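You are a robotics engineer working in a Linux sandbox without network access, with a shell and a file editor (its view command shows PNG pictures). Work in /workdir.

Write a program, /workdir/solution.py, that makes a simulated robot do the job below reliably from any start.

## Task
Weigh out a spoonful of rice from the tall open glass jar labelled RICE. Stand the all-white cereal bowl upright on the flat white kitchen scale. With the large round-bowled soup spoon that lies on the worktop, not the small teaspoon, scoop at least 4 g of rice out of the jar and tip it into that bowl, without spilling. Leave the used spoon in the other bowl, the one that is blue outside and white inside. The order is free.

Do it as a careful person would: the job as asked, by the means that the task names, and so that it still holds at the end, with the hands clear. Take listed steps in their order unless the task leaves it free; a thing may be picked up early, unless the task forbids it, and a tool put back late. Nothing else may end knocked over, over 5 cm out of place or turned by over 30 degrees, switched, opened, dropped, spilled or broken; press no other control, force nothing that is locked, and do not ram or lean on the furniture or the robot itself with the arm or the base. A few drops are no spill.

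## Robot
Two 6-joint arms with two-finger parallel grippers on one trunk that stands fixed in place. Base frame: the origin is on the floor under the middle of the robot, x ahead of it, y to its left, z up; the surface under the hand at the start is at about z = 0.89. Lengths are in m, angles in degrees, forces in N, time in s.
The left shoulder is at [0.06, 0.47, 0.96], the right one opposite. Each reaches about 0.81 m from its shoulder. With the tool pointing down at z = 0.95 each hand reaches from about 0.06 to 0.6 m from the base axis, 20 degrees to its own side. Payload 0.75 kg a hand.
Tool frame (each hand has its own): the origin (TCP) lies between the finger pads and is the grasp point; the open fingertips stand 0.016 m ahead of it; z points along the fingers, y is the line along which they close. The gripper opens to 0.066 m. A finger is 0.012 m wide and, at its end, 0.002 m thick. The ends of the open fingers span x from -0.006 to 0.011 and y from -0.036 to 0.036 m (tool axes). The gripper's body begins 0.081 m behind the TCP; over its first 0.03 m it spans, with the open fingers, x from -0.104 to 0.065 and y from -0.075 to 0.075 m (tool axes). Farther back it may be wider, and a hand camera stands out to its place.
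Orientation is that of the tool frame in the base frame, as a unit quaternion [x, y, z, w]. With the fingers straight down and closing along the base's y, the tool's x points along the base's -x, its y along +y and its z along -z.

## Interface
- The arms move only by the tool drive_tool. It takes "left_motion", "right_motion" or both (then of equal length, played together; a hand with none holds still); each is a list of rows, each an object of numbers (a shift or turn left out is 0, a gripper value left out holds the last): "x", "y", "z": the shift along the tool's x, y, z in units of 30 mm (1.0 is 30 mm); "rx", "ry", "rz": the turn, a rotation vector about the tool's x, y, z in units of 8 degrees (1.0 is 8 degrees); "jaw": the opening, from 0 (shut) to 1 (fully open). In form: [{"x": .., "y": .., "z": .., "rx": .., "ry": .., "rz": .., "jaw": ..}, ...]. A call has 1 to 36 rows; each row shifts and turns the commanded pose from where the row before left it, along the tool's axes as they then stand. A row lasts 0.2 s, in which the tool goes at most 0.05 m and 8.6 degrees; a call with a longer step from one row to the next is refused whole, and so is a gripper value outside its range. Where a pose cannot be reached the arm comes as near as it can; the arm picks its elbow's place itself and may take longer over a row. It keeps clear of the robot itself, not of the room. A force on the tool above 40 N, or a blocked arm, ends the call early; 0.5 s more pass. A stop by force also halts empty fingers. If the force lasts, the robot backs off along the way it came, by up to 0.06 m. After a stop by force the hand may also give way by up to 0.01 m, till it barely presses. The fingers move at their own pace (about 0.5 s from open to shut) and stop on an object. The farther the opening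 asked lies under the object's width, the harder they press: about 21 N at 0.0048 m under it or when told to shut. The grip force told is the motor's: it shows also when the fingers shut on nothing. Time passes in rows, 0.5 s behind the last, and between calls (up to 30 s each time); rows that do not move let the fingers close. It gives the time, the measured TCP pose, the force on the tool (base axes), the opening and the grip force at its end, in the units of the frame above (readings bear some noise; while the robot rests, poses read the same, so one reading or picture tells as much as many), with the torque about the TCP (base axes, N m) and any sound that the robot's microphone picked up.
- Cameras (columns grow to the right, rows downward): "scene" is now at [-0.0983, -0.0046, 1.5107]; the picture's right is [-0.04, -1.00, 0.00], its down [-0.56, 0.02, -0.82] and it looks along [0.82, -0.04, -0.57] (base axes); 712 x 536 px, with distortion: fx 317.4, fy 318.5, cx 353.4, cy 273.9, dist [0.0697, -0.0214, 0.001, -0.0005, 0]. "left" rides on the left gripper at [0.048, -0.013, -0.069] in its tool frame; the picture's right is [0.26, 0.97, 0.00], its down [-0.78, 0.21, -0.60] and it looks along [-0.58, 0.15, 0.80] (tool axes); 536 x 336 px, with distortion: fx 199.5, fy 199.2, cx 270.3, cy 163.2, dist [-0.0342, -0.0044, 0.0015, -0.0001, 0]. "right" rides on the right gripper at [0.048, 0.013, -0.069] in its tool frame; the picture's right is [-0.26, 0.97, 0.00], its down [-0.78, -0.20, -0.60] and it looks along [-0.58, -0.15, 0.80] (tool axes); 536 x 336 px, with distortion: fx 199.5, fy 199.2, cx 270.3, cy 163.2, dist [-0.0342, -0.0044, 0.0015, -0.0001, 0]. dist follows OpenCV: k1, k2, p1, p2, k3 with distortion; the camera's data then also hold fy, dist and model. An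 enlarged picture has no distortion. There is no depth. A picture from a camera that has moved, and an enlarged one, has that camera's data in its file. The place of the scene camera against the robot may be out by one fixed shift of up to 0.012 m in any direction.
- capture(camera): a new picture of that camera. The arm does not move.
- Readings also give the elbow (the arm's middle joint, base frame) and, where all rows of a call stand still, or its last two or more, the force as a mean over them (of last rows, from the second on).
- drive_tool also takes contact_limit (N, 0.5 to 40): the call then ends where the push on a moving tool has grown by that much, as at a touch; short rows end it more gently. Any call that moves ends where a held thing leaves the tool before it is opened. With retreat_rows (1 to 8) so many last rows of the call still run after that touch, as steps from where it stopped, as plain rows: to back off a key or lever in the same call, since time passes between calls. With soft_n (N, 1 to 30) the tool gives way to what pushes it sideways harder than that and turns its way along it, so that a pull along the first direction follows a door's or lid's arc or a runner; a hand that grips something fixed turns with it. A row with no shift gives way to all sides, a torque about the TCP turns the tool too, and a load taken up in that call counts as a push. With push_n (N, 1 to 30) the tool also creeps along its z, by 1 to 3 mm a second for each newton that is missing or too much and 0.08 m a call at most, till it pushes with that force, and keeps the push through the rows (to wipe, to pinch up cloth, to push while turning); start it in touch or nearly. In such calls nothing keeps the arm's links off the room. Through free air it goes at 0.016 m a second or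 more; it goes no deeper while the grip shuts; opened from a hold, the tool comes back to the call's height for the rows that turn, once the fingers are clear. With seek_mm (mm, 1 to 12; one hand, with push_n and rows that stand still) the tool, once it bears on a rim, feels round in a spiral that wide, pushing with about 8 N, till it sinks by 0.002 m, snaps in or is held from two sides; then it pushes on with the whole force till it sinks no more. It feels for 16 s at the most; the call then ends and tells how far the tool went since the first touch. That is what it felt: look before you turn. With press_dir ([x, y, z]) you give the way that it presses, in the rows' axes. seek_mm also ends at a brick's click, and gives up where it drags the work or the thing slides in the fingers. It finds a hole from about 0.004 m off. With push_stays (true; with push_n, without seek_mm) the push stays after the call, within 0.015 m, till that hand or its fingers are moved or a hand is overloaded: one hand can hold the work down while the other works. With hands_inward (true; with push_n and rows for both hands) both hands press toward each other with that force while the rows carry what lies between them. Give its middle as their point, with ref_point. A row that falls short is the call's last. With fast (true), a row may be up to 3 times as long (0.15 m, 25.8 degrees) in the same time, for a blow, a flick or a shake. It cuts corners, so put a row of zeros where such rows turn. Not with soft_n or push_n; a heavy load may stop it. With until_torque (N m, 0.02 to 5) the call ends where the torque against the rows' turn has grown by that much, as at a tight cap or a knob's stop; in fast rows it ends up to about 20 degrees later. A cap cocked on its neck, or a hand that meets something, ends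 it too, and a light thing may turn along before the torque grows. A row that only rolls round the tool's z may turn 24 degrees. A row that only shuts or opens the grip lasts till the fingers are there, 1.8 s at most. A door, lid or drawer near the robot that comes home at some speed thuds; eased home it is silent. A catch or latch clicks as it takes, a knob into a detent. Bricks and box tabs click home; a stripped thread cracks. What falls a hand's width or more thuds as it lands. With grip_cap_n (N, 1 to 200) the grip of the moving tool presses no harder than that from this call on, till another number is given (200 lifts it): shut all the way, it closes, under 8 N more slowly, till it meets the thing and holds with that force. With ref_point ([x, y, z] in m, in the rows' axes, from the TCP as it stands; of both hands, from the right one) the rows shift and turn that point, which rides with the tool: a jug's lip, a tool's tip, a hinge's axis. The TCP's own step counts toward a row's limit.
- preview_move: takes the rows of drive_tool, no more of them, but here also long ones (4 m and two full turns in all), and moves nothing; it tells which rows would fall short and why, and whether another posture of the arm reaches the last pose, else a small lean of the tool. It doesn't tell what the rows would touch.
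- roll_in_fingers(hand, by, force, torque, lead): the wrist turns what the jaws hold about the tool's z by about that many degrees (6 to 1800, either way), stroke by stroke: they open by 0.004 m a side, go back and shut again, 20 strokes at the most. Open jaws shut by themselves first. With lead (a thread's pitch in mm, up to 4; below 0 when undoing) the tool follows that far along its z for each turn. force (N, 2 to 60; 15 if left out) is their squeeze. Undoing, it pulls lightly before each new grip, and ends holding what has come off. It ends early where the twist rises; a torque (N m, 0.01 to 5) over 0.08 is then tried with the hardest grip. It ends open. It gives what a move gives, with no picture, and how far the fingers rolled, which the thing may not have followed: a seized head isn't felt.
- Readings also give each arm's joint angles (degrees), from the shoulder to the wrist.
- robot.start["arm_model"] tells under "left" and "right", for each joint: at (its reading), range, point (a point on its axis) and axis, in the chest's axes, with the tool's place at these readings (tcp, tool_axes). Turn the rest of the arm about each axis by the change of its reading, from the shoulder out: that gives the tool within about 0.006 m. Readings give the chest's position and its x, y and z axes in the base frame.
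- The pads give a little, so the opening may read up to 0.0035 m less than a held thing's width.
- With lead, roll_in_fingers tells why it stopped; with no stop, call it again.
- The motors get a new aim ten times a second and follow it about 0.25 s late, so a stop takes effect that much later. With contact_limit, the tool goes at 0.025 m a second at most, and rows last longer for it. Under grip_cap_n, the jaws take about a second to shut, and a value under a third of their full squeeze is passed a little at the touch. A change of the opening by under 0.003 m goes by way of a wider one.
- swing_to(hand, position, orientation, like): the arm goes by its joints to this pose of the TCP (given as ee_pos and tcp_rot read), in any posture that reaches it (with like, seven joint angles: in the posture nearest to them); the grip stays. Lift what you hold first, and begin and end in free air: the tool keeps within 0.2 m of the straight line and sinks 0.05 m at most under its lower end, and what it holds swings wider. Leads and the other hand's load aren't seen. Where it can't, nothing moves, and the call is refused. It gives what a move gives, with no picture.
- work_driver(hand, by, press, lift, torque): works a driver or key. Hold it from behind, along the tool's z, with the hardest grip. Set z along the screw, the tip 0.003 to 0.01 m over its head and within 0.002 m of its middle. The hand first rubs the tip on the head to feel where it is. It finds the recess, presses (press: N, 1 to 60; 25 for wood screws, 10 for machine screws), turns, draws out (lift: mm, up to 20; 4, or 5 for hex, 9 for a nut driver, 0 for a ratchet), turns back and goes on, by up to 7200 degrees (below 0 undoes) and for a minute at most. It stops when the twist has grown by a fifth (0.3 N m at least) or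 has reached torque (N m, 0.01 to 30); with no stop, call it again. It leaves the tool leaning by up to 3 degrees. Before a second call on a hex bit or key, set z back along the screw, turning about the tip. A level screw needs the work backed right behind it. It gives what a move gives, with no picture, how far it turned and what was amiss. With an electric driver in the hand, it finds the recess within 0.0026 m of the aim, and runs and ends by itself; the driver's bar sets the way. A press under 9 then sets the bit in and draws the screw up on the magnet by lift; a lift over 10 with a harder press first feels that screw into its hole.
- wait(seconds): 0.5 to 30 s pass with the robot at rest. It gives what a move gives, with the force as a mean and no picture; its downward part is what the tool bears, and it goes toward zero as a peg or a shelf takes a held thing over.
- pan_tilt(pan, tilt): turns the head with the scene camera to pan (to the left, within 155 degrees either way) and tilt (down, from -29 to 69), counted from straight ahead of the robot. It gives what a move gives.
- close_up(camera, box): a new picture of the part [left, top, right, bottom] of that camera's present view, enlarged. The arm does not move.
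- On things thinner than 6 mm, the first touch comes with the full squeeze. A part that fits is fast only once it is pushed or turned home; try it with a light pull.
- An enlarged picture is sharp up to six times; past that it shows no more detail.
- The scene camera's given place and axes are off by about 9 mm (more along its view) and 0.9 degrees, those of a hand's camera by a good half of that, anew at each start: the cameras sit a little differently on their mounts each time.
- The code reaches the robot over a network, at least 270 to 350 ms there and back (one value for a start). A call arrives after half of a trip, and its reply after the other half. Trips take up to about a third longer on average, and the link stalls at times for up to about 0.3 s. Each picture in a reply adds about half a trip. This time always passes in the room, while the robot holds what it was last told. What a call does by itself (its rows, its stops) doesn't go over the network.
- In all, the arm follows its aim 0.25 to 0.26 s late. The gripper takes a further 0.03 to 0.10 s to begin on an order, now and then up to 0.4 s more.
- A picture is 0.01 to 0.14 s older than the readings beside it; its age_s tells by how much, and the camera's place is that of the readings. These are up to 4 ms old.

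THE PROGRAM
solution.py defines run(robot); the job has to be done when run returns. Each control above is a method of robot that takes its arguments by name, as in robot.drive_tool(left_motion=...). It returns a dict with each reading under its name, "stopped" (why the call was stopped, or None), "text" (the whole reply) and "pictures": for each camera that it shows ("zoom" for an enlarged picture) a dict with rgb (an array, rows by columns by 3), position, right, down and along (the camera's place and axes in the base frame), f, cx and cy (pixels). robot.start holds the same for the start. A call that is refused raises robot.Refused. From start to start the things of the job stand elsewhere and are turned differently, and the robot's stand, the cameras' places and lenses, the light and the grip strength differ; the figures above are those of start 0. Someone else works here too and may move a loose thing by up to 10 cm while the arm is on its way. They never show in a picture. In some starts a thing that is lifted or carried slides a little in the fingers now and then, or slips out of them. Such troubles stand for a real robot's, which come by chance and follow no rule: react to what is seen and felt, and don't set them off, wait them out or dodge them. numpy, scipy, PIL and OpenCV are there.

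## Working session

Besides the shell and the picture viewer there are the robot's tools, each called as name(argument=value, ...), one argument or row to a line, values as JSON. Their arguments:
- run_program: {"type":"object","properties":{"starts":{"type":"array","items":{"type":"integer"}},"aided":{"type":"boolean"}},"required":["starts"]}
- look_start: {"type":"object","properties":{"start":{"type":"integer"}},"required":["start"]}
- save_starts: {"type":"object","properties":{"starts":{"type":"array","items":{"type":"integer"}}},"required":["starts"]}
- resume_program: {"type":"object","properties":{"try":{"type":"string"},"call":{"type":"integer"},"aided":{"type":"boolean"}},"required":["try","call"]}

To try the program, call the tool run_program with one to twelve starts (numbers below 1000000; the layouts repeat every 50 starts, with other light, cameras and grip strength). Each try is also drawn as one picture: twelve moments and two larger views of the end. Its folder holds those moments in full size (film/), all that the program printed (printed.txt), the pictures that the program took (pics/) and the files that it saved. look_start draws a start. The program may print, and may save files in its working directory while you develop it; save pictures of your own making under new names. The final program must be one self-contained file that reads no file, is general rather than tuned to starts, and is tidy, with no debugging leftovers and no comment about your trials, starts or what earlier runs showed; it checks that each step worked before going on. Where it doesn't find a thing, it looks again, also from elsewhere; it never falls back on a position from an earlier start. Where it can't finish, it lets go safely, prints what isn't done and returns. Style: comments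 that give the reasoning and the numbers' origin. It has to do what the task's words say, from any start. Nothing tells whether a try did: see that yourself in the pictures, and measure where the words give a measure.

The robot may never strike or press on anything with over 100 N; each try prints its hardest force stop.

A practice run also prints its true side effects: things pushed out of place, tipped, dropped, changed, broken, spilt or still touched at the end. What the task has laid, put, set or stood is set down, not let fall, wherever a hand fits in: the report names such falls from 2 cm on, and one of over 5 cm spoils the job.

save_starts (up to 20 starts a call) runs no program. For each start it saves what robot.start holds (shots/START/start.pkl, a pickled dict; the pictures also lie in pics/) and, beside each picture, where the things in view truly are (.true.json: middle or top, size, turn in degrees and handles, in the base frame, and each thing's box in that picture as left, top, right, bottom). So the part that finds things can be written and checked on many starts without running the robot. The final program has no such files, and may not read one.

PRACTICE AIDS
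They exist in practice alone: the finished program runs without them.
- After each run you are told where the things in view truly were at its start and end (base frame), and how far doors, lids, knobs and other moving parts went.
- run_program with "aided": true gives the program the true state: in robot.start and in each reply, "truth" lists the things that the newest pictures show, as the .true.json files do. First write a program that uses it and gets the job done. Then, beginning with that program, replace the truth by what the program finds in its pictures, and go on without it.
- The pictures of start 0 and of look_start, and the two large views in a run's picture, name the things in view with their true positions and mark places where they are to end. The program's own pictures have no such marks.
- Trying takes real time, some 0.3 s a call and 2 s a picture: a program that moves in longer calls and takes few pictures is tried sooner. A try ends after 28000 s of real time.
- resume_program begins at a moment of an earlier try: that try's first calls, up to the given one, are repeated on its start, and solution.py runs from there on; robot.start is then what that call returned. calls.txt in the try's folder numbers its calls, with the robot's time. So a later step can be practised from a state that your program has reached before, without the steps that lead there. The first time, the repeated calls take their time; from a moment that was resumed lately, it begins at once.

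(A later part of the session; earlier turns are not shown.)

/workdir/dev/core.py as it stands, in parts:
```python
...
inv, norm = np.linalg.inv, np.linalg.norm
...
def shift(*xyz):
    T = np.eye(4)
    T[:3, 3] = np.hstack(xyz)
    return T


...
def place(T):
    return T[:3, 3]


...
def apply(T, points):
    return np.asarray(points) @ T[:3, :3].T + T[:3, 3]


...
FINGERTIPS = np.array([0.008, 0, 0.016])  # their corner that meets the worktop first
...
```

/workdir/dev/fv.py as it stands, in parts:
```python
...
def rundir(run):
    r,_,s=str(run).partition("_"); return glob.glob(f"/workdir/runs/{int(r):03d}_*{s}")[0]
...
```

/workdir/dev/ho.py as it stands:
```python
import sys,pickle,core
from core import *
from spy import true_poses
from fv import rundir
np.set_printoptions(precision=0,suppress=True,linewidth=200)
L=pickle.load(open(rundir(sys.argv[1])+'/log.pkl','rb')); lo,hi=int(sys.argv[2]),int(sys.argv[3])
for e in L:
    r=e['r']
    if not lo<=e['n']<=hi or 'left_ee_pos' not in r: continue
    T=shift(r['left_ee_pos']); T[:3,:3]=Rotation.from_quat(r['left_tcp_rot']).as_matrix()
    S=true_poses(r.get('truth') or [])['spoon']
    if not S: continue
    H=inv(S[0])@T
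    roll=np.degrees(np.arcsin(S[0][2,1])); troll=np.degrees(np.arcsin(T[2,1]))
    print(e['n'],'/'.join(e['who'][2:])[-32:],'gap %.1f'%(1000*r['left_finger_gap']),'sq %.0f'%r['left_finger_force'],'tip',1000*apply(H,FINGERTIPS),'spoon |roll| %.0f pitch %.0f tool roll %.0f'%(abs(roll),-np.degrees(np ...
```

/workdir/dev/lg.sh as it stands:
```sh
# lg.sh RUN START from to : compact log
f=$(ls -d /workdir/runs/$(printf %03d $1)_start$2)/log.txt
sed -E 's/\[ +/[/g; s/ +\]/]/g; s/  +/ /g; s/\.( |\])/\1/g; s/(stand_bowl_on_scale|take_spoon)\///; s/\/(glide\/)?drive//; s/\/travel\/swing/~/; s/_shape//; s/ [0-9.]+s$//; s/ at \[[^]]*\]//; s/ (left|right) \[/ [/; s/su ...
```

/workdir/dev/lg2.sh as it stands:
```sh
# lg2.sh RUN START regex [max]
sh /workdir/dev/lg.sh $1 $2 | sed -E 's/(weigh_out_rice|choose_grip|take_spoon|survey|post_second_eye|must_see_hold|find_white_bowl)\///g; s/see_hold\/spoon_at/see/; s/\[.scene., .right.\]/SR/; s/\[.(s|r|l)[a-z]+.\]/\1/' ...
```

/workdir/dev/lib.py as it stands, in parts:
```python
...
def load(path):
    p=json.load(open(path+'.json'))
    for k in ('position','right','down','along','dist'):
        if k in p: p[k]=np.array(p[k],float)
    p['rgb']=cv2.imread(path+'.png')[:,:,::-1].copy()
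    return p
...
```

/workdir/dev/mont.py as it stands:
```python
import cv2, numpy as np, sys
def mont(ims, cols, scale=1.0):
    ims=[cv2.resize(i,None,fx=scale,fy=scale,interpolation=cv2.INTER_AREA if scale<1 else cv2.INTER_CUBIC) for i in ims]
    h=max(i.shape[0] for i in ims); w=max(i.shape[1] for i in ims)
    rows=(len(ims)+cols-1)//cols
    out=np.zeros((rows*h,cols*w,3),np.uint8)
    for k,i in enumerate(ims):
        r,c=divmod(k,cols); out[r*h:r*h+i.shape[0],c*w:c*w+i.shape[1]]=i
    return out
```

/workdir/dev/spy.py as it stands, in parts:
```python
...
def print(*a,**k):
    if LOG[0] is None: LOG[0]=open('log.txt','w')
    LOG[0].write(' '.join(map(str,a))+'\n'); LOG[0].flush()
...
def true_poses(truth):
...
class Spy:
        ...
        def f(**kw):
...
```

run_program(
  starts=[100,139,112,108,123,134],
  aided=true,
)

```text
start 100: the program ran to its end; ended at 459 s after 219 calls; force stops 0; side effects: none; picture: runs/028_start100/film.png
truly, at the start (base frame, m): cereal bowl middle [0.524, -0.337, 0.921], turned 4.0 degrees; kitchen scale pan top [0.428, -0.17, 0.908], turned -90.0 degrees; soup spoon middle [0.484, 0.216, 0.899], turned -28.0 degrees; rice jar middle [0.408, 0.014, 0.969], turned 141.0 degrees; cereal bowl middle [0.593, 0.035, 0.921], turned 71.0 degrees; kitchen scale tare button middle [0.324, -0.225, 0.909], slid to -0.0 (shut 0.0, open 0.002); kitchen scale middle [0.41, -0.17, 0.899], turned -90.0 degrees; mug middle [0.66, 0.452, 0.937], turned -90.0 degrees; teaspoon middle [0.57, 0.7, 0.897], turned -90.0 degrees
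truly, at the end (base frame, m): cereal bowl middle [0.431, -0.172, 0.939], turned -53.0 degrees; kitchen scale pan top [0.428, -0.17, 0.908], turned -90.0 degrees; soup spoon middle [0.576, 0.079, 0.944], turned -68.0 degrees; rice jar middle [0.408, 0.014, 0.969], turned 141.0 degrees; cereal bowl middle [0.593, 0.035, 0.921], turned 71.0 degrees; teaspoon middle [0.57, 0.7, 0.897], turned -90.0 degrees
truly, parts that move: kitchen scale tare button slides from 0 (shut) to 2 (open) mm: -0 at the start, -0 to -0 on the way, -0 at the end; cutlery drawer slides from 0 (shut) to 420 (open) mm: 0 at the start, 0 to 0 on the way, 0 at the end; cloth drawer slides from 0 (shut) to 420 (open) mm: 0 at the start, 0 to 0 on the way, 0 at the end
Setback: the white bowl is no longer where it was
grams 254
grams 255
grams 257
grams 261

start 139: the program ran to its end; ended at 261 s after 121 calls; force stops 0; side effects: none; picture: runs/028_start139/film.png
truly, at the start (base frame, m): cereal bowl middle [0.475, -0.244, 0.921], turned 25.0 degrees; kitchen scale pan top [0.428, 0.03, 0.908], turned -90.0 degrees; soup spoon middle [0.403, 0.398, 0.899], turned 14.0 degrees; rice jar middle [0.37, 0.264, 0.969], turned 163.0 degrees; cereal bowl middle [0.614, 0.303, 0.921], turned -84.0 degrees; kitchen scale middle [0.41, 0.03, 0.899], turned -90.0 degrees; kitchen scale tare button middle [0.324, -0.025, 0.909], slid to -0.0 (shut 0.0, open 0.002); over-door hook middle [0.327, -0.728, 0.826], turned -90.0 degrees; tea towel loop middle [0.322, -0.728, 0.797], turned -90.0 degrees
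truly, at the end (base frame, m): cereal bowl middle [0.434, 0.025, 0.939], turned 47.0 degrees; kitchen scale pan top [0.428, 0.03, 0.908], turned -90.0 degrees; soup spoon middle [0.569, 0.321, 0.944], turned -21.0 degrees; rice jar middle [0.37, 0.264, 0.969], turned 163.0 degrees; cereal bowl middle [0.614, 0.303, 0.921], turned -84.0 degrees; over-door hook middle [0.327, -0.728, 0.826], turned -90.0 degrees; tea towel loop middle [0.322, -0.728, 0.797], turned -90.0 degrees
truly, parts that move: kitchen scale tare button slides from 0 (shut) to 2 (open) mm: -0 at the start, -0 to -0 on the way, -0 at the end; cutlery drawer slides from 0 (shut) to 420 (open) mm: 0 at the start, 0 to 0 on the way, 0 at the end; cloth drawer slides from 0 (shut) to 420 (open) mm: 0 at the start, 0 to 0 on the way, 0 at the end
Setback: the white bowl is no longer where it was
grams 254
grams 262

start 112: the program ran to its end; ended at 273 s after 129 calls; force stops 0; side effects: none; picture: runs/028_start112/film.png
truly, at the start (base frame, m): cereal bowl middle [0.539, -0.387, 0.921], turned -126.0 degrees; kitchen scale pan top [0.428, -0.02, 0.908], turned -90.0 degrees; soup spoon middle [0.506, 0.339, 0.899], turned 171.0 degrees; rice jar middle [0.375, 0.157, 0.969], turned -105.0 degrees; cereal bowl middle [0.591, 0.22, 0.921], turned -93.0 degrees; kitchen scale tare button middle [0.324, -0.075, 0.909], slid to -0.0 (shut 0.0, open 0.002); kitchen scale middle [0.41, -0.02, 0.899], turned -90.0 degrees
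truly, at the end (base frame, m): cereal bowl middle [0.441, -0.042, 0.939], turned -89.0 degrees; kitchen scale pan top [0.428, -0.02, 0.908], turned -90.0 degrees; soup spoon middle [0.549, 0.242, 0.944], turned -30.0 degrees; rice jar middle [0.375, 0.157, 0.969], turned -105.0 degrees; cereal bowl middle [0.591, 0.22, 0.921], turned -93.0 degrees; over-door hook middle [0.327, -0.778, 0.826], turned -90.0 degrees; tea towel loop middle [0.322, -0.778, 0.797], turned -90.0 degrees
truly, parts that move: kitchen scale tare button slides from 0 (shut) to 2 (open) mm: -0 at the start, -0 to -0 on the way, -0 at the end; cutlery drawer slides from 0 (shut) to 420 (open) mm: 0 at the start, 0 to 0 on the way, 0 at the end; cloth drawer slides from 0 (shut) to 420 (open) mm: 0 at the start, 0 to 0 on the way, 0 at the end
grams 254
grams 262

start 108: the program ran to its end; ended at 324 s after 160 calls; force stops 0; side effects: none; picture: runs/028_start108/film.png
truly, at the start (base frame, m): cereal bowl middle [0.495, -0.266, 0.921], turned -58.0 degrees; kitchen scale pan top [0.428, -0.02, 0.908], turned -90.0 degrees; soup spoon middle [0.417, 0.354, 0.899], turned -62.0 degrees; rice jar middle [0.341, 0.123, 0.969], turned -89.0 degrees; cereal bowl middle [0.56, 0.22, 0.921], turned -90.0 degrees; kitchen scale tare button middle [0.324, -0.075, 0.909], slid to -0.0 (shut 0.0, open 0.002); kitchen scale middle [0.41, -0.02, 0.899], turned -90.0 degrees
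truly, at the end (base frame, m): cereal bowl middle [0.426, -0.022, 0.939], turned -35.0 degrees; kitchen scale pan top [0.428, -0.02, 0.908], turned -90.0 degrees; soup spoon middle [0.517, 0.24, 0.944], turned -23.0 degrees; rice jar middle [0.341, 0.123, 0.969], turned -89.0 degrees; cereal bowl middle [0.56, 0.22, 0.921], turned -90.0 degrees; over-door hook middle [0.327, -0.778, 0.826], turned -90.0 degrees; tea towel loop middle [0.322, -0.778, 0.797], turned -90.0 degrees
truly, parts that move: kitchen scale tare button slides from 0 (shut) to 2 (open) mm: -0 at the start, -0 to -0 on the way, -0 at the end; cutlery drawer slides from 0 (shut) to 420 (open) mm: 0 at the start, 0 to 0 on the way, 0 at the end; cloth drawer slides from 0 (shut) to 420 (open) mm: 0 at the start, 0 to 0 on the way, 0 at the end; kettle switch turns from 0 (shut) to 14 (open) degrees: 0 at the start, 0 to 0 on the way, 0 at the end
grams 254
Setback: the spoon is no longer where it was
grams 254
grams 261

start 123: the program ran to its end; ended at 304 s after 144 calls; force stops 0; side effects: none; picture: runs/028_start123/film.png
truly, at the start (base frame, m): cereal bowl middle [0.609, -0.334, 0.921], turned -92.0 degrees; kitchen scale pan top [0.478, -0.02, 0.908], turned -90.0 degrees; soup spoon middle [0.487, 0.31, 0.899], turned -5.0 degrees; rice jar middle [0.484, 0.201, 0.969], turned -92.0 degrees; cereal bowl middle [0.683, 0.26, 0.921], turned 123.0 degrees; kitchen scale tare button middle [0.374, -0.075, 0.909], slid to -0.0 (shut 0.0, open 0.002); kitchen scale middle [0.46, -0.02, 0.899], turned -90.0 degrees
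truly, at the end (base frame, m): cereal bowl middle [0.488, -0.041, 0.939], turned -69.0 degrees; kitchen scale pan top [0.478, -0.02, 0.908], turned -90.0 degrees; soup spoon middle [0.644, 0.291, 0.944], turned -38.0 degrees; rice jar middle [0.484, 0.201, 0.969], turned -92.0 degrees; cereal bowl middle [0.683, 0.26, 0.921], turned 123.0 degrees; over-door hook middle [0.377, -0.778, 0.826], turned -90.0 degrees; tea towel loop middle [0.372, -0.778, 0.797], turned -90.0 degrees
truly, parts that move: kitchen scale tare button slides from 0 (shut) to 2 (open) mm: -0 at the start, -0 to -0 on the way, -0 at the end; cutlery drawer slides from 0 (shut) to 420 (open) mm: 0 at the start, 0 to 0 on the way, 0 at the end; cloth drawer slides from 0 (shut) to 420 (open) mm: 0 at the start, 0 to 0 on the way, 0 at the end
grams 254
grams 261

start 134: the program ran to its end; ended at 377 s after 188 calls; force stops 0; side effects: none; picture: runs/028_start134/film.png
truly, at the start (base frame, m): cereal bowl middle [0.467, -0.327, 0.921], turned -126.0 degrees; kitchen scale pan top [0.378, -0.12, 0.908], turned -90.0 degrees; soup spoon middle [0.41, 0.282, 0.899], turned -87.0 degrees; rice jar middle [0.363, 0.111, 0.969], turned 90.0 degrees; cereal bowl middle [0.567, 0.14, 0.921], turned 156.0 degrees; kitchen scale tare button middle [0.274, -0.175, 0.909], slid to -0.0 (shut 0.0, open 0.002); kitchen scale middle [0.36, -0.12, 0.899], turned -90.0 degrees
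truly, at the end (base frame, m): cereal bowl middle [0.383, -0.119, 0.939], turned -103.0 degrees; kitchen scale pan top [0.378, -0.12, 0.908], turned -90.0 degrees; soup spoon middle [0.532, 0.174, 0.944], turned -42.0 degrees; rice jar middle [0.363, 0.111, 0.969], turned 90.0 degrees; cereal bowl middle [0.567, 0.14, 0.921], turned 156.0 degrees; teaspoon middle [0.52, 0.75, 0.897], turned -90.0 degrees; mug middle [0.61, 0.502, 0.937], turned -90.0 degrees; kettle switch middle [0.614, 0.712, 0.928], turned to 0.0 degrees (shut 0.0, open 14.0)
truly, parts that move: kitchen scale tare button slides from 0 (shut) to 2 (open) mm: -0 at the start, -0 to -0 on the way, -0 at the end; kettle switch turns from 0 (shut) to 14 (open) degrees: 0 at the start, 0 to 0 on the way, 0 at the end; cutlery drawer slides from 0 (shut) to 420 (open) mm: 0 at the start, 0 to 0 on the way, 0 at the end; cloth drawer slides from 0 (shut) to 420 (open) mm: 0 at the start, 0 to 0 on the way, 0 at the end
grams 254
Setback: the spoon is no longer where it was
grams 254
grams 263
Setback: the left hand lost its hold
```

```bash
cd /workdir/dev; sh lg2.sh 28 134 'lay_spoon|Setback|sight_spoon/steer|^F[0-9]+ pinch|^ \[[0-9]+\] t=[0-9]+ (rise|set_jaw|press|park)|sees' 60 | tail -32; python3 ho.py 28_134 160 176; sh lg2.sh 28 108 'Setback|sight_spoon/steer|^F[0-9]+ pinch|search spoon'
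```

```text
 [27] t=64 press_down [339 -163 963] q[48 2 108 0 52 -90] F[0.2 1.4 5.4] gap 9.1 
 [30] t=72 park~ [273 -602 1190] q[-42 -25 91 13 100 -38] F[1.4 0 -9] gap 33 
 [35] t=81 set_jaw [272 -602 1192] q[-42 -25 90 13 101 -38] F[-0.8 -2.2 0.6] gap 66 
F24 sight_spoon/steer spoon l 0.64 moved [2.7 -3.5 -0.9] err [-7.6 0.5 -0.9] rot [-1.9 -4.6 0.5]
F25 pinch_spoon spoon l 0.23 moved [29 3.1 23] err [-42 -10 22] rot [-3.4 2.6 9.6]
>> Setback: the spoon is no longer where it was
 [53] t=114 set_jaw [398 326 961] q[0 3 118 51 68 -110] F[12 1.5 -2.6] gap 40 
 [54] t=116 rise [396 356 1031] q[-5 -2 110 46 80 -102] F[0.4 -1.7 -8.4] gap 40 
 [55] t=118 park~ [272 -601 1190] q[-42 -25 90 14 101 -38] F[0.9 1 -7.4] gap 66 
 [56] t=120 park~ [274 602 1190] q[-42 -25 91 14 100 -39] F[1.1 0.4 -9] gap 40 
 [68] t=141 set_jaw [271 -602 1194] q[-43 -25 90 14 101 -38] F[2.4 -2.8 1.3] gap 66 
F43 sight_spoon/steer spoon l 0.76 moved [1.8 -2.2 -1.2] err [-7.5 1.8 -1.9] rot [-3.9 -2.9 1.2]
F44 pinch_spoon spoon l 0.48 moved [-0.6 -2.8 5.6] err [-8.2 -1.2 4.9] rot [-3.3 -1.8 -0.3]
 [120] t=249 lay_spoon_in_blue_bowl/carry~ [508 192 1044] q[27 25 60 13 82 1] F[-19 9.8 -9.2] gap 1.7 
>> Setback: the left hand lost its hold
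 [122] t=253 rise [505 202 1123] q[26 29 38 13 100 4] F[-23 10 -16] gap 1.7 
 [131] t=274 park~ [272 -601 1190] q[-42 -25 91 14 101 -38] F[1.6 1 -7.5] gap 66 
 [132] t=276 park~ [275 602 1195] q[-42 -25 90 14 100 -39] F[7.4 5.8 8.7] gap 40 
 [142] t=294 set_jaw [271 -601 1194] q[-42 -25 90 13 101 -38] F[3 -1.4 0.7] gap 66 
F70 sight_spoon/steer spoon l 0.70 moved [1.5 -4.7 -2.8] err [-8.3 -1 -3.5] rot [-5.8 -2.1 0]
F71 pinch_spoon spoon l 0.46 moved [1 -2.8 5.8] err [-7.3 -3.9 5.1] rot [-2.6 -0.7 -0.3]
 [169] t=342 lay_spoon_in_blue_bowl/carry~ [448 228 1214] q[30 2 65 4 79 -13] F[-7.7 5.3 -12] gap 8.8 
 [170] t=344 lay_spoon_in_blue_bowl/carry~ [499 197 1054] q[30 21 64 4 79 -13] F[-0.5 -0.3 5.1] gap 8.8 
F72 lay_spoon_in_blue_bowl/see bowl SR 0.65 moved [0 -0.1 0] err [-9.6 4.8 0] rot [0 0]
F73 lay_spoon_in_blue_bowl/see held_spoon SR 0.88 moved [-12 5.9 -14] err [-9.4 4.2 -1.2] rot [-4.4 -1.3 -1.8]
 [173] t=350 lay_spoon_in_blue_bowl [510 200 982] q[25 22 78 17 64 -14] F[2.6 -1.3 6.7] gap 8.8 
 [174] t=351 lay_spoon_in_blue_bowl/reach [510 196 984] q[26 22 77 17 64 -14] F[-6 2.9 -8.1] gap 8.8 
 [175] t=354 lay_spoon_in_blue_bowl/release/set_jaw [511 196 985] q[26 22 77 17 64 -14] F[-3.7 0.8 -1.9] gap 26 
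 [176] t=356 lay_spoon_in_blue_bowl/rise [508 204 1048] q[25 20 67 16 75 -11] F[-0.7 -0.7 -8.6] gap 26 
 [177] t=359 park~ [272 -601 1190] q[-42 -25 91 14 101 -38] F[1.1 0.5 -7.1] gap 66 
 [178] t=361 park~ [274 603 1195] q[-42 -24 90 14 101 -38] F[8 5.5 9.8] gap 26 
F82 spoon_is_in_blue_bowl/sees_spoon_near spoon s 0.81 moved [5.7 6 -16] err [21 10 -8.6] rot [1.6 -3.2 -4.3]
161 ke_spoon/pinch_spoon/glide/drive gap 40.0 sq 0 tip [-99.  -3.  17.] spoon |roll| 17 pitch -1 tool roll -1 z 904
162 on/pinch_spoon/reach/glide/drive gap 40.0 sq 0 tip [-100.   -7.    1.] spoon |roll| 17 pitch -1 tool roll 0 z 904
163 oon/pinch_spoon/press_down/drive gap 40.5 sq 0 tip [-100.   -9.   -6.] spoon |roll| 17 pitch -1 tool roll -0 z 904
164 oon/pinch_spoon/press_down/drive gap 40.4 sq 1 tip [-100.   -9.   -6.] spoon |roll| 17 pitch -1 tool roll -0 z 904
165 take_spoon/pinch_spoon/drive gap 39.9 sq 0 tip [-100.   -9.   -6.] spoon |roll| 17 pitch -1 tool roll -0 z 904
166 n/pinch_spoon/grip/set_jaw/drive gap 9.1 sq 33 tip [-101.    0.  -10.] spoon |roll| 12 pitch -1 tool roll -0 z 906
167 ke_spoon/pinch_spoon/glide/drive gap 9.0 sq 33 tip [-101.    1.   -9.] spoon |roll| 15 pitch 8 tool roll -1 z 908
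168 take_spoon/glide/drive gap 8.8 sq 33 tip [-102.    0.  -10.] spoon |roll| 15 pitch 7 tool roll -1 z 944
169 _in_blue_bowl/carry/travel/swing gap 8.8 sq 33 tip [-105.    0.  -15.] spoon |roll| 20 pitch 16 tool roll 4 z 1181
170 _in_blue_bowl/carry/travel/swing gap 8.8 sq 33 tip [-104.    0.  -14.] spoon |roll| 13 pitch 35 tool roll 0 z 988
173 y_spoon_in_blue_bowl/glide/drive gap 8.8 sq 33 tip [-103.   -2.  -12.] spoon |roll| 4 pitch 31 tool roll -13 z 922
174 n_in_blue_bowl/reach/glide/drive gap 8.8 sq 33 tip [-104.   -1.  -12.] spoon |roll| 5 pitch 30 tool roll -12 z 925
175 _blue_bowl/release/set_jaw/drive gap 26.6 sq 0 tip [-104.   -1.    0.] spoon |roll| 4 pitch 31 tool roll -12 z 915
176 ay_spoon_in_blue_bowl/rise/drive gap 26.6 sq 0 tip [-143.    7.   49.] spoon |roll| 4 pitch 31 tool roll -12 z 915
F22 find/search spoon s 0.78 moved [-23 5.6 0] err [-0 8.1 0] rot [0 0 -0.2]
F23 find/search spoon s 0.93 moved [-4.3 -2.8 4.7] err [-4.4 5.2 4.7] rot [-1.9 -0.5 -0.8]
F24 sight_spoon/steer spoon l 0.77 moved [-1.2 -1.8 0] err [-1.2 5.9 0] rot [-0.6 -1.2 1.5]
F26 find/search spoon s 0.75 moved [33 61 0] err [-1 7.6 -0.2] rot [4 0.2 -1]
F27 find/search spoon s 0.93 moved [-3 -2.5 3.6] err [-3.5 5.4 3.4] rot [-2.4 -0.3 -1.4]
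F28 sight_spoon/steer spoon l 0.71 moved [-3 -1.5 -0.3] err [-2.9 6 -0.5] rot [-0.4 -2.5 1.8]
F29 pinch_spoon spoon l 0.27 moved [-10 -3.7 19] err [-26 -79 18] rot [-3.5 4.3 -6.8]
>> Setback: the spoon is no longer where it was
F45 find/search spoon s 0.67 moved [43 142 0] err [-3.4 7.3 -0.7] rot [-17 0.2 -4.1]
F46 find/search spoon s 0.91 moved [2.3 -0.2 1.5] err [-1.1 7 0.8] rot [-1.3 2 0.1]
F47 sight_spoon/steer spoon l 0.69 moved [-3.8 -1.7 -1.1] err [-3.3 6.5 -1.8] rot [1.7 -0.5 2]
F48 pinch_spoon spoon l 0.50 moved [-8.7 -7 -10] err [-11 -0.6 -11] rot [-4.9 2 -0.4]
```

```bash
cd /workdir/dev; for s in 112 123; do sh lg2.sh 28 $s '^F(1|2|7|8|9|1[0-4]) |^ \[[0-9]+\] t=[0-9]+ (reach|grip|press|release)' 24 | cut -c1-120; done
```

```text
F1 find/search scale s 0.56 moved [-56 -17 0] err [-4.8 2.6 0] rot [0 0 -1.8]
F2 find/search scale s 0.93 moved [15 0.9 -23] err [11 3.5 -23] rot [0.8 -0.4 0.2]
F7 find/search bowl s 0.52 moved [99 216 0] err [-11 -3.4 0] rot [0 0]
F8 find/search bowl s 0.77 moved [26 -22 -24] err [7.7 5.7 -24] rot [0.8 -2]
F9 steer bowl r 0.68 moved [29 -17 -0.4] err [9.6 4.4 -0.4] rot [-3.5 1.7]
 [15] t=34 reach [474 -399 975] q[10 1 108 -2 50 -93] F[-2.9 -0.3 4.6] gap 45 
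F10 steer bowl r 0.56 moved [-3.4 0 0.3] err [6.3 4.4 -0.1] rot [-3.7 -0.3]
 [17] t=39 reach [486 -395 939] q[9 5 110 2 43 -94] F[0.7 0.1 5.5] gap 45 
 [18] t=41 grip/set_jaw [486 -395 938] q[10 5 110 1 43 -94] F[0.6 0.4 7.7] gap 9.5 
 [19] t=43 reach [486 -397 981] q[10 3 104 0 52 -93] F[2.5 -0.7 -11] gap 9.4 
 [20] t=48 reach [397 -75 995] q[50 20 78 -1 64 -89] F[-12 -13 -7.6] gap 9.4 
F11 search scale s 0.50 moved [-56 -17 0] err [-4.8 2.4 0] rot [0 0 -1.8]
F12 search scale s 0.81 moved [17 0.9 -23] err [12 3.3 -23] rot [0.9 -1.8 0.2]
 [23] t=53 reach [400 -80 993] q[49 20 78 -0 65 -89] F[0.2 1.5 2.6] gap 9.4 
 [24] t=55 reach [401 -79 971] q[49 21 80 0 61 -90] F[1.3 1.7 4] gap 9.4 
 [25] t=58 press_down [402 -78 959] q[49 21 82 0 58 -90] F[2.4 2.1 6.5] gap 9.4 
 [26] t=60 press_down [402 -78 959] q[49 21 82 0 58 -90] F[2.6 2.6 6] gap 9.4 
 [27] t=62 release/set_jaw [401 -78 958] q[49 21 82 0 58 -90] F[0.5 1 2.8] gap 32 
F13 find/search bowl s 0.57 moved [-33 -35 0] err [5.9 6.2 -18] rot [0 0]
F14 find/search bowl s 0.85 moved [9.4 -3.6 -9.4] err [15 2.6 -27] rot [-0.3 -1.2]
F1 find/search scale s 0.73 moved [-1.2 -54 0] err [0.8 -34 0] rot [0 0 -1.3]
F2 find/search scale s 0.93 moved [-1.2 -1.2 0.5] err [-0.4 -35 0.5] rot [-0.2 0.1 -1.4]
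F7 find/search bowl s 0.67 moved [125 -371 0] err [-4 -37 0] rot [0 0]
F8 find/search bowl s 0.89 moved [-7.9 2.5 6] err [-12 -34 6] rot [1.1 -0.8]
F9 steer bowl r 0.59 moved [8.3 42 2.1] err [4.2 3.3 2.1] rot [-3 3.5]
 [15] t=37 reach [537 -341 978] q[18 15 88 -8 57 -80] F[-12 -4.8 -1.6] gap 45 
F10 steer bowl r 0.65 moved [-1 3 5.5] err [3.1 6.4 7.6] rot [-4.2 4]
 [17] t=42 reach [551 -339 947] q[18 19 89 -9 52 -79] F[1.8 0.3 5.5] gap 45 
 [18] t=44 grip/set_jaw [551 -339 943] q[18 19 89 -9 52 -79] F[1.2 0.9 3.3] gap 9.5 
 [19] t=47 reach [551 -336 982] q[18 18 83 -8 60 -80] F[1.1 2 -9.9] gap 9.5 
 [20] t=48 reach [551 -340 992] q[18 17 83 -9 61 -80] F[3.5 1 -9.4] gap 9.5 
 [21] t=52 reach [440 -80 1007] q[46 25 67 -1 69 -90] F[-13 -14 -7.8] gap 9.5 
 [22] t=54 reach [442 -81 996] q[46 26 67 -0 70 -90] F[-14 -13 -8.1] gap 9.5 
F11 search scale s 0.67 moved [-1.7 -54 0] err [0.3 -34 0] rot [0 0 -1.2]
F12 search scale s 0.85 moved [0.7 -1 -0.5] err [1 -35 -0.5] rot [-0.5 -0.6 -1.3]
 [25] t=59 reach [441 -78 998] q[46 26 66 -0 70 -90] F[-13 -14 -8.3] gap 9.5 
 [26] t=61 reach [440 -80 973] q[46 26 71 -0 65 -90] F[1.4 2.8 3.4] gap 9.5 
 [27] t=62 reach [442 -80 977] q[46 27 70 0 66 -90] F[-13 -13 -6.1] gap 9.5 
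 [28] t=65 press_down [443 -80 962] q[46 27 72 0 63 -90] F[-0.7 0.4 3] gap 9.5 
 [29] t=68 press_down [444 -78 960] q[46 27 72 0 62 -90] F[3.7 5.1 7.8] gap 9.4 
 [30] t=71 press_down [444 -78 959] q[46 27 72 0 62 -90] F[-4.4 -3.9 1.6] gap 9.4 
 [31] t=73 release/set_jaw [444 -78 959] q[46 27 72 0 62 -90] F[1.4 2.9 4.4] gap 32 
F13 find/search bowl s 0.82 moved [36 -80 0] err [20 -36 -18] rot [0 0]
F14 find/search bowl s 0.92 moved [-22 1.4 19] err [-2.1 -35 1.7] rot [0.6 -0.2]
```

```bash
cd /workdir/dev; cat tp.py | head -40; cat > ro.py <<'EOF'
import sys,pickle,glob,core
from core import *
from spy import true_poses
np.set_printoptions(precision=0,suppress=True,linewidth=200)
for d in sorted(glob.glob(f'/workdir/runs/{sys.argv[1]}_*')):
    try: L=[e for e in pickle.load(open(d+'/log.pkl','rb')) if 'left_ee_pos' in e['r']]
    except Exception: continue
    def st(e):
        r=e['r']; T=shift(r['left_ee_pos']); T[:3,:3]=Rotation.from_quat(r['left_tcp_rot']).as_matrix()
        S=true_poses(r.get('truth') or [])['spoon']
        if not S: return None
        return S[0],T
    for i,e in enumerate(L):
        if 'grip' in e['who'] and e.get('side')=='left' and e['r']['left_finger_gap']>.001:
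            a,b,c=st(L[i-1]),st(e),st(L[i+1])
            if not(a and b and c): continue
            rl=lambda S:abs(np.degrees(np.arcsin(S[2,1])))
            dish=apply(inv(a[0]),place(b[0])); h=apply(inv(a[0]),apply(b[0],(-.1,0,-.006)))
            j=i; gaps=[]
            while j<len(L) and 'release' not in L[j]['who'] and L[j]['r']['left_finger_gap']<.012: gaps.append(L[j]['r']['left_finger_gap']*1000); j+=1
            print(d[14:],e['n'],'turn ' if 'turn_spoon' in e['who'] else 'final','roll %2.0f %2.0f %2.0f'%(rl(a[0]),rl(b[0]),rl(c[0])),'pushed h %3.0f dish %3.0f'%(h[1]*1000,dish[1]*1000),'gap %.1f..%.1f'%(gaps[0],gaps[-1]) if gaps else '','%.0f s'%(L[j-1]['r']['t']-e['r']['t']),'sq %.0f'%e['r']['left_finger_force'])
EOF
python3 ro.py '0[12][0-9]'
```

```text
import numpy as np
def spoon_angles(t):
    c=np.array(t['centre']); h=np.array(t['handles'][0]); d=c-h
    ph=np.degrees(np.arctan2(-d[2],np.hypot(d[0],d[1])))
    ext=t['foot_top_z'][1]-t['foot_top_z'][0]
    P,R=np.meshgrid(np.radians(np.arange(-40,90,.25)),np.radians(np.arange(0,90,.25)))
    ct=np.cos(P)*np.cos(R)
    e=((.177*abs(np.sin(P))+.045*np.sin(R)*np.cos(P)+.018*ct-ext)/.0005)**2+((np.degrees(np.arccos(ct))-t['tilt'])/.3)**2+((np.degrees(P)-ph)/1.0)**2
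    i=np.unravel_index(e.argmin(),e.shape); return round(np.degrees(P[i]),1),round(np.degrees(R[i]),1)Traceback (most recent call last):
  File "/workdir/dev/ro.py", line 14, in <module>
    if 'grip' in e['who'] and e.get('side')=='left' and e['r']['left_finger_gap']>.001:
                 ~^^^^^^^
KeyError: 'who'
```

```bash
cd /workdir/dev; sed -i "s/if 'grip' in e\['who'\]/if 'grip' in e.get('who',[])/" ro.py; python3 ro.py '0[12][0-9]'
```

```text
020_start103 70 final roll  0  0  1 pushed h   1 dish   1 gap 8.0..7.7 119 s sq 22
021_start103 60 final roll  0  2  1 pushed h  -2 dish  -0 gap 8.2..8.0 123 s sq 22
021_start105 56 final roll  0 12 12 pushed h  -9 dish -10 gap 8.7..9.1 179 s sq 33
021_start106 57 final roll  0  1  1 pushed h   0 dish  -0 gap 8.9..8.9 49 s sq 33
021_start110 50 turn  roll  0  4  3 pushed h  -3 dish  -1 gap 6.9..6.9 13 s sq 31
021_start110 78 final roll  4  5  5 pushed h   9 dish   6 gap 8.7..8.4 121 s sq 31
026_start100 59 turn  roll  0 18 19 pushed h  11 dish   2 gap 4.3..4.3 11 s sq 26
026_start104 75 final roll  0  6  4 pushed h   3 dish   3 gap 8.9..0.1 6 s sq 33
026_start104 146 final roll  4  4  3 pushed h   4 dish   1 gap 9.0..8.9 72 s sq 33
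026_start114 113 final roll  0  6  7 pushed h  -3 dish  -4 gap 7.0..0.3 5 s sq 33
026_start114 153 final roll  4  9  9 pushed h  -4 dish  -6 gap 7.1..6.6 69 s sq 33
026_start127 177 final roll  0 10 11 pushed h  -2 dish  -3 gap 5.6..5.5 70 s sq 30
026_start139 48 turn  roll  0  1  1 pushed h   1 dish  -1 gap 6.2..6.2 14 s sq 33
026_start139 77 final roll  0 17 17 pushed h  -5 dish  -5  -2 s sq 0
026_start139 206 final roll 17  3  3 pushed h  -5 dish  -5 gap 9.2..9.2 69 s sq 33
026_start148 56 final roll  0  4  2 pushed h   4 dish   2 gap 8.5..8.2 70 s sq 30
027_start105 60 turn  roll  0  2  2 pushed h   3 dish   1 gap 4.8..4.7 11 s sq 33
027_start105 81 final roll  0  1  1 pushed h  -2 dish  -0 gap 8.6..8.4 74 s sq 33
027_start117 60 final roll  0  0  1 pushed h   5 dish  -0 gap 9.4..9.4 128 s sq 25
027_start141 101 turn  roll  0 12 12 pushed h  -8 dish  -4 gap 8.0..8.1 16 s sq 21
027_start141 124 final roll  0  4  3 pushed h   3 dish   1 gap 9.3..9.3 72 s sq 21
027_start150 64 turn  roll  0  0  1 pushed h  -2 dish   0 gap 4.7..4.5 11 s sq 31
027_start150 85 final roll  0  3  3 pushed h   9 dish   7 gap 8.0..7.7 140 s sq 31
027_start177 61 turn  roll  0  1  1 pushed h   0 dish  -0 gap 4.6..4.5 17 s sq 33
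027_start177 84 final roll  4 12 14 pushed h  -6 dish  -7 gap 9.0..8.5 71 s sq 33
027_start189 61 turn  roll  0 13 13 pushed h   6 dish  -0 gap 4.3..4.3 14 s sq 30
027_start189 84 final roll 13 12 12 pushed h   4 dish   1 gap 7.7..1.8 138 s sq 30
028_start100 75 turn  roll  0  3  3 pushed h   5 dish   4 gap 8.7..8.6 11 s sq 26
028_start100 96 final roll  4  1  1 pushed h   5 dish   5 gap 8.7..7.3 174 s sq 26
028_start108 60 turn  roll  0  5  4 pushed h   3 dish   1 gap 9.2..9.1 11 s sq 26
028_start108 114 final roll 17  1  1 pushed h  -6 dish  -1 gap 9.6..9.5 72 s sq 25
028_start112 59 turn  roll  0  3  3 pushed h   2 dish   2 gap 9.4..9.4 16 s sq 28
028_start112 84 final roll  0  5  4 pushed h   3 dish   0 gap 8.4..8.4 70 s sq 28
028_start123 62 final roll  0  5  6 pushed h  10 dish   6 gap 8.7..8.7 73 s sq 33
028_start134 92 final roll 17 14 14 pushed h -10 dish  -6 gap 8.8..2.0 83 s sq 33
028_start134 166 final roll 17 12 15 pushed h -10 dish  -8 gap 9.1..8.8 14 s sq 33
028_start139 78 final roll  0  2  2 pushed h  -4 dish  -6 gap 9.2..9.2 68 s sq 33
```

```bash
cd /workdir/dev; cat > ho2.py <<'EOF'
import sys,pickle,core
from core import *
from spy import true_poses
from fv import rundir
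np.set_printoptions(precision=0,suppress=True,linewidth=200)
for a in sys.argv[1:]:
  run,lo,hi=a.split(':'); lo,hi=int(lo),int(hi); print(run)
  L=pickle.load(open(rundir(run)+'/log.pkl','rb')); out=[]; last=0
  for e in L:
    r=e['r']
    if not lo<=e['n']<=hi or 'left_ee_pos' not in r or r['left_finger_gap']>.015: continue
    T=shift(r['left_ee_pos']); T[:3,:3]=Rotation.from_quat(r['left_tcp_rot']).as_matrix()
    S=true_poses(r.get('truth') or [])['spoon']
    if not S: continue
    rel=[np.degrees(np.arcsin((inv(s)@T)[2,1])) for s in S[:2]]
    k=int(np.argmin(np.abs(np.array(rel)-last))) if out else int(np.argmin(np.abs(rel))); last=rel[k]; H=inv(S[k])@T
    out.append('%d %s t%.0f g%.1f roll%.0f(%.0f) lean%.0f x%.0f'%(e['n'],[w for w in e['who'] if w in('scoop','pour','pinch_spoon','take_spoon','lay_spoon_in_blue_bowl','park','run')][-1][:5],r['t'],1000*r['left_finger_gap'],rel[k],rel[1-k],np.degrees(np.arctan2(H[0,2],-H[2,2])),1000*apply(H,FINGERTIPS)[0]))
  print(' | '.join(out))
EOF
python3 ho2.py 28_134:92:121 27_177:84:125 28_100:96:200 21_105:56:130
```

```text
28_134
92 pinch t184 g8.8 roll14(-14) lean47 x-101 | 93 pinch t185 g9.0 roll13(-15) lean46 x-101 | 94 take_ t187 g9.0 roll13(-15) lean46 x-102 | 95 scoop t188 g9.0 roll-15(48) lean48 x-102 | 96 scoop t191 g9.0 roll-14(13) lean45 x-104 | 97 scoop t192 g9.0 roll-15(16) lean46 x-104 | 100 scoop t198 g9.0 roll-18(-9) lean46 x-106 | 101 scoop t199 g9.0 roll-28(1) lean46 x-106 | 104 scoop t202 g9.0 roll-16(-10) lean46 x-106 | 105 scoop t203 g9.0 roll-19(-7) lean46 x-105 | 106 scoop t206 g9.0 roll-14(-9) lean47 x-106 | 109 scoop t215 g9.0 roll-9(-20) lean45 x-103 | 110 scoop t217 g9.0 roll-8(-21) lean44 x-103 | 111 pour t222 g8.9 roll-6(-21) lean44 x-102 | 114 pour t233 g8.4 roll-21(38) lean46 x-103 | 115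 pour t235 g8.4 roll-4(4) lean44 x-103 | 116 pour t241 g8.4 roll-9(-19) lean45 x-102 | 117 park t244 g8.4 roll-8(-20) lean45 x-101 | 120 lay_s t249 g1.7 roll-79(71) lean103 x-103 | 121 lay_s t250 g1.6 roll-79(72) lean104 x-103
27_177
84 pinch t175 g9.0 roll11(-13) lean46 x-99 | 85 pinch t176 g9.0 roll14(-14) lean46 x-100 | 86 take_ t178 g9.0 roll14(-14) lean46 x-100 | 87 scoop t180 g9.0 roll-14(66) lean47 x-100 | 88 scoop t182 g9.0 roll-13(14) lean45 x-103 | 89 scoop t183 g9.0 roll-14(15) lean46 x-103 | 92 scoop t189 g9.0 roll-14(-10) lean46 x-104 | 95 scoop t193 g9.0 roll-14(-6) lean46 x-104 | 96 scoop t196 g9.0 roll-17(-1) lean46 x-105 | 99 scoop t206 g9.0 roll-19(-6) lean48 x-102 | 100 scoop t207 g9.0 roll-20(-4) lean48 x-103 | 101 pour t211 g9.0 roll-20(-3) lean47 x-102 | 104 pour t222 g8.6 roll-21(31) lean49 x-103 | 105 pour t225 g8.6 roll-1(1) lean46 x-102 | 106 pour t231 g8.6 roll-3(-21) lean47 x-102 | 107 park t234 g8.5 roll1(-24) lean48 x-102 | 110 lay_s t239 g8.5 roll6(-26) lean48 x-102 | 113 lay_s t245 g8.5 roll-19(-28) lean50 x-102 | 114 lay_s t246 g8.5 roll-18(-27) lean50 x-102
28_100
96 pinch t195 g8.7 roll-0(1) lean52 x-101 | 97 pinch t197 g8.7 roll-1(1) lean50 x-101 | 98 take_ t198 g8.7 roll-1(1) lean50 x-100 | 99 scoop t201 g8.7 roll-2(2) lean51 x-92 | 100 scoop t202 g8.7 roll-3(3) lean52 x-92 | 103 scoop t207 g8.7 roll-1(8) lean52 x-92 | 106 scoop t210 g8.4 roll0(5) lean57 x-90 | 107 scoop t211 g8.4 roll-13(19) lean54 x-90 | 108 scoop t214 g8.4 roll-1(5) lean50 x-90 | 111 scoop t223 g8.4 roll2(6) lean49 x-90 | 112 scoop t224 g8.3 roll-1(9) lean48 x-91 | 113 pour t227 g8.3 roll-1(10) lean50 x-94 | 116 pour t239 g8.3 roll-0(34) lean49 x-98 | 117 pour t241 g8.3 roll-11(12) lean131 x-97 | 118 pour t248 g8.3 roll-5(6) lean49 x-95 | 119 park t250 g8.5 roll-6(8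) lean56 x-96 | 122 scoop t255 g8.4 roll-1(3) lean58 x-88 | 125 scoop t259 g8.4 roll-2(1) lean58 x-87 | 128 scoop t263 g8.4 roll1(4) lean59 x-88 | 129 scoop t266 g8.5 roll2(-4) lean58 x-87 | 132 scoop t275 g8.4 roll2(0) lean58 x-88 | 133 scoop t277 g8.5 roll4(-1) lean58 x-89 | 134 pour t280 g8.4 roll3(1) lean63 x-91 | 137 pour t291 g8.4 roll1(45) lean58 x-89 | 138 pour t294 g8.4 roll9(-9) lean57 x-90 | 139 pour t300 g8.4 roll3(-2) lean57 x-90 | 140 park t303 g8.0 roll7(-5) lean63 x-91 | 143 scoop t307 g8.0 roll9(-7) lean65 x-83 | 146 scoop t312 g8.0 roll4(-0) lean66 x-83 | 149 scoop t316 g8.0 roll18(-11) lean64 x-83 | 150 scoop t317 g8.0 roll4(1) lean66 x-83 | 151 scoop t318 g8.0 roll17(-10) lean65 x-83 | 152 scoop t320 g8.0 roll3(-1) lean66 x-83 | 155 scoop t330 g8.0 roll1(7) lean64 x-83 | 156 scoop t332 g8.0 roll-1(7) lean64 x-83 | 157 pour t335 g8.0 roll2(5) lean66 x-87 | 160 pour t345 g8.0 roll2(41) lean66 x-86 | 161 pour t348 g8.0 roll14(-14) lean64 x-86 | 162 pour t355 g8.0 roll11(1) lean63 x-86 | 163 park t357 g8.0 roll10(2) lean63 x-90 | 166 lay_s t362 g7.6 roll4(4) lean65 x-80 | 169 lay_s t368 g7.3 roll-10(19) lean60 x-77 | 170 lay_s t369 g7.3 roll-1(12) lean62 x-77 | 171 lay_s t370 g7.3 roll-0(10) lean63 x-78
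21_105
56 pinch t108 g8.7 roll12(-12) lean35 x-105 | 57 pinch t109 g8.9 roll12(-12) lean33 x-106 | 58 run t111 g8.9 roll12(-12) lean33 x-106 | 59 scoop t112 g8.9 roll10(-11) lean34 x-105 | 60 scoop t114 g8.9 roll12(-12) lean34 x-104 | 61 scoop t115 g8.9 roll12(-12) lean35 x-104 | 64 scoop t121 g8.9 roll4(-21) lean32 x-104 | 67 scoop t125 g8.9 roll1(-15) lean33 x-104 | 68 scoop t126 g8.9 roll-3(-14) lean34 x-103 | 69 scoop t129 g8.9 roll0(-14) lean34 x-104 | 72 scoop t137 g8.9 roll-5(-15) lean33 x-104 | 73 scoop t139 g8.9 roll-7(-11) lean34 x-104 | 74 pour t144 g8.9 roll-9(-10) lean34 x-104 | 77 pour t155 g8.8 roll-11(37) lean34 x-103 | 78 pour t157 g8.8 roll-2(2) lean146 x-102 | 79 pour t164 g8.8 roll-5(-14) lean33 x-105 | 80 park t166 g8.8 roll-5(-13) lean34 x-102 | 83 scoop t170 g8.8 roll-7(-11) lean35 x-103 | 86 scoop t176 g8.8 roll-14(2) lean34 x-104 | 89 scoop t179 g8.8 roll-13(-5) lean35 x-103 | 90 scoop t180 g8.8 roll-10(-5) lean35 x-104 | 91 scoop t183 g8.8 roll-12(-2) lean35 x-104 | 94 scoop t192 g8.8 roll-12(-4) lean35 x-105 | 95 scoop t194 g8.8 roll-13(-7) lean34 x-104 | 96 pour t198 g8.8 roll-14(-3) lean34 x-105 | 99 pour t209 g8.8 roll-11(37) lean34 x-102 | 100 pour t211 g8.8 roll-1(1) lean146 x-102 | 101 pour t218 g8.8 roll-6(-14) lean34 x-104 | 102 park t220 g8.8 roll-9(-10) lean35 x-101 | 105 scoop t225 g8.8 roll-8(-12) lean35 x-104 | 108 scoop t230 g8.8 roll-22(10) lean34 x-104 | 111 scoop t234 g8.8 roll-10(-7) lean36 x-103 | 112 scoop t235 g8.8 roll-15(1) lean35 x-104 | 113 scoop t238 g8.8 roll-11(-3) lean35 x-103 | 116 scoop t246 g8.8 roll-13(-5) lean34 x-103 | 117 scoop t248 g8.8 roll-13(-6) lean35 x-104 | 118 pour t253 g8.8 roll-14(-2) lean33 x-105 | 121 pour t264 g8.8 roll-11(36) lean34 x-102 | 122 pour t266 g8.8 roll-2(2) lean146 x-102 | 123 pour t273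 g9.0 roll-6(-13) lean34 x-105 | 124 park t275 g9.1 roll-4(-14) lean34 x-102 | 127 lay_s t280 g9.1 roll0(-15) lean33 x-104 | 130 lay_s t286 g9.1 roll4(-20) lean30 x-104
```

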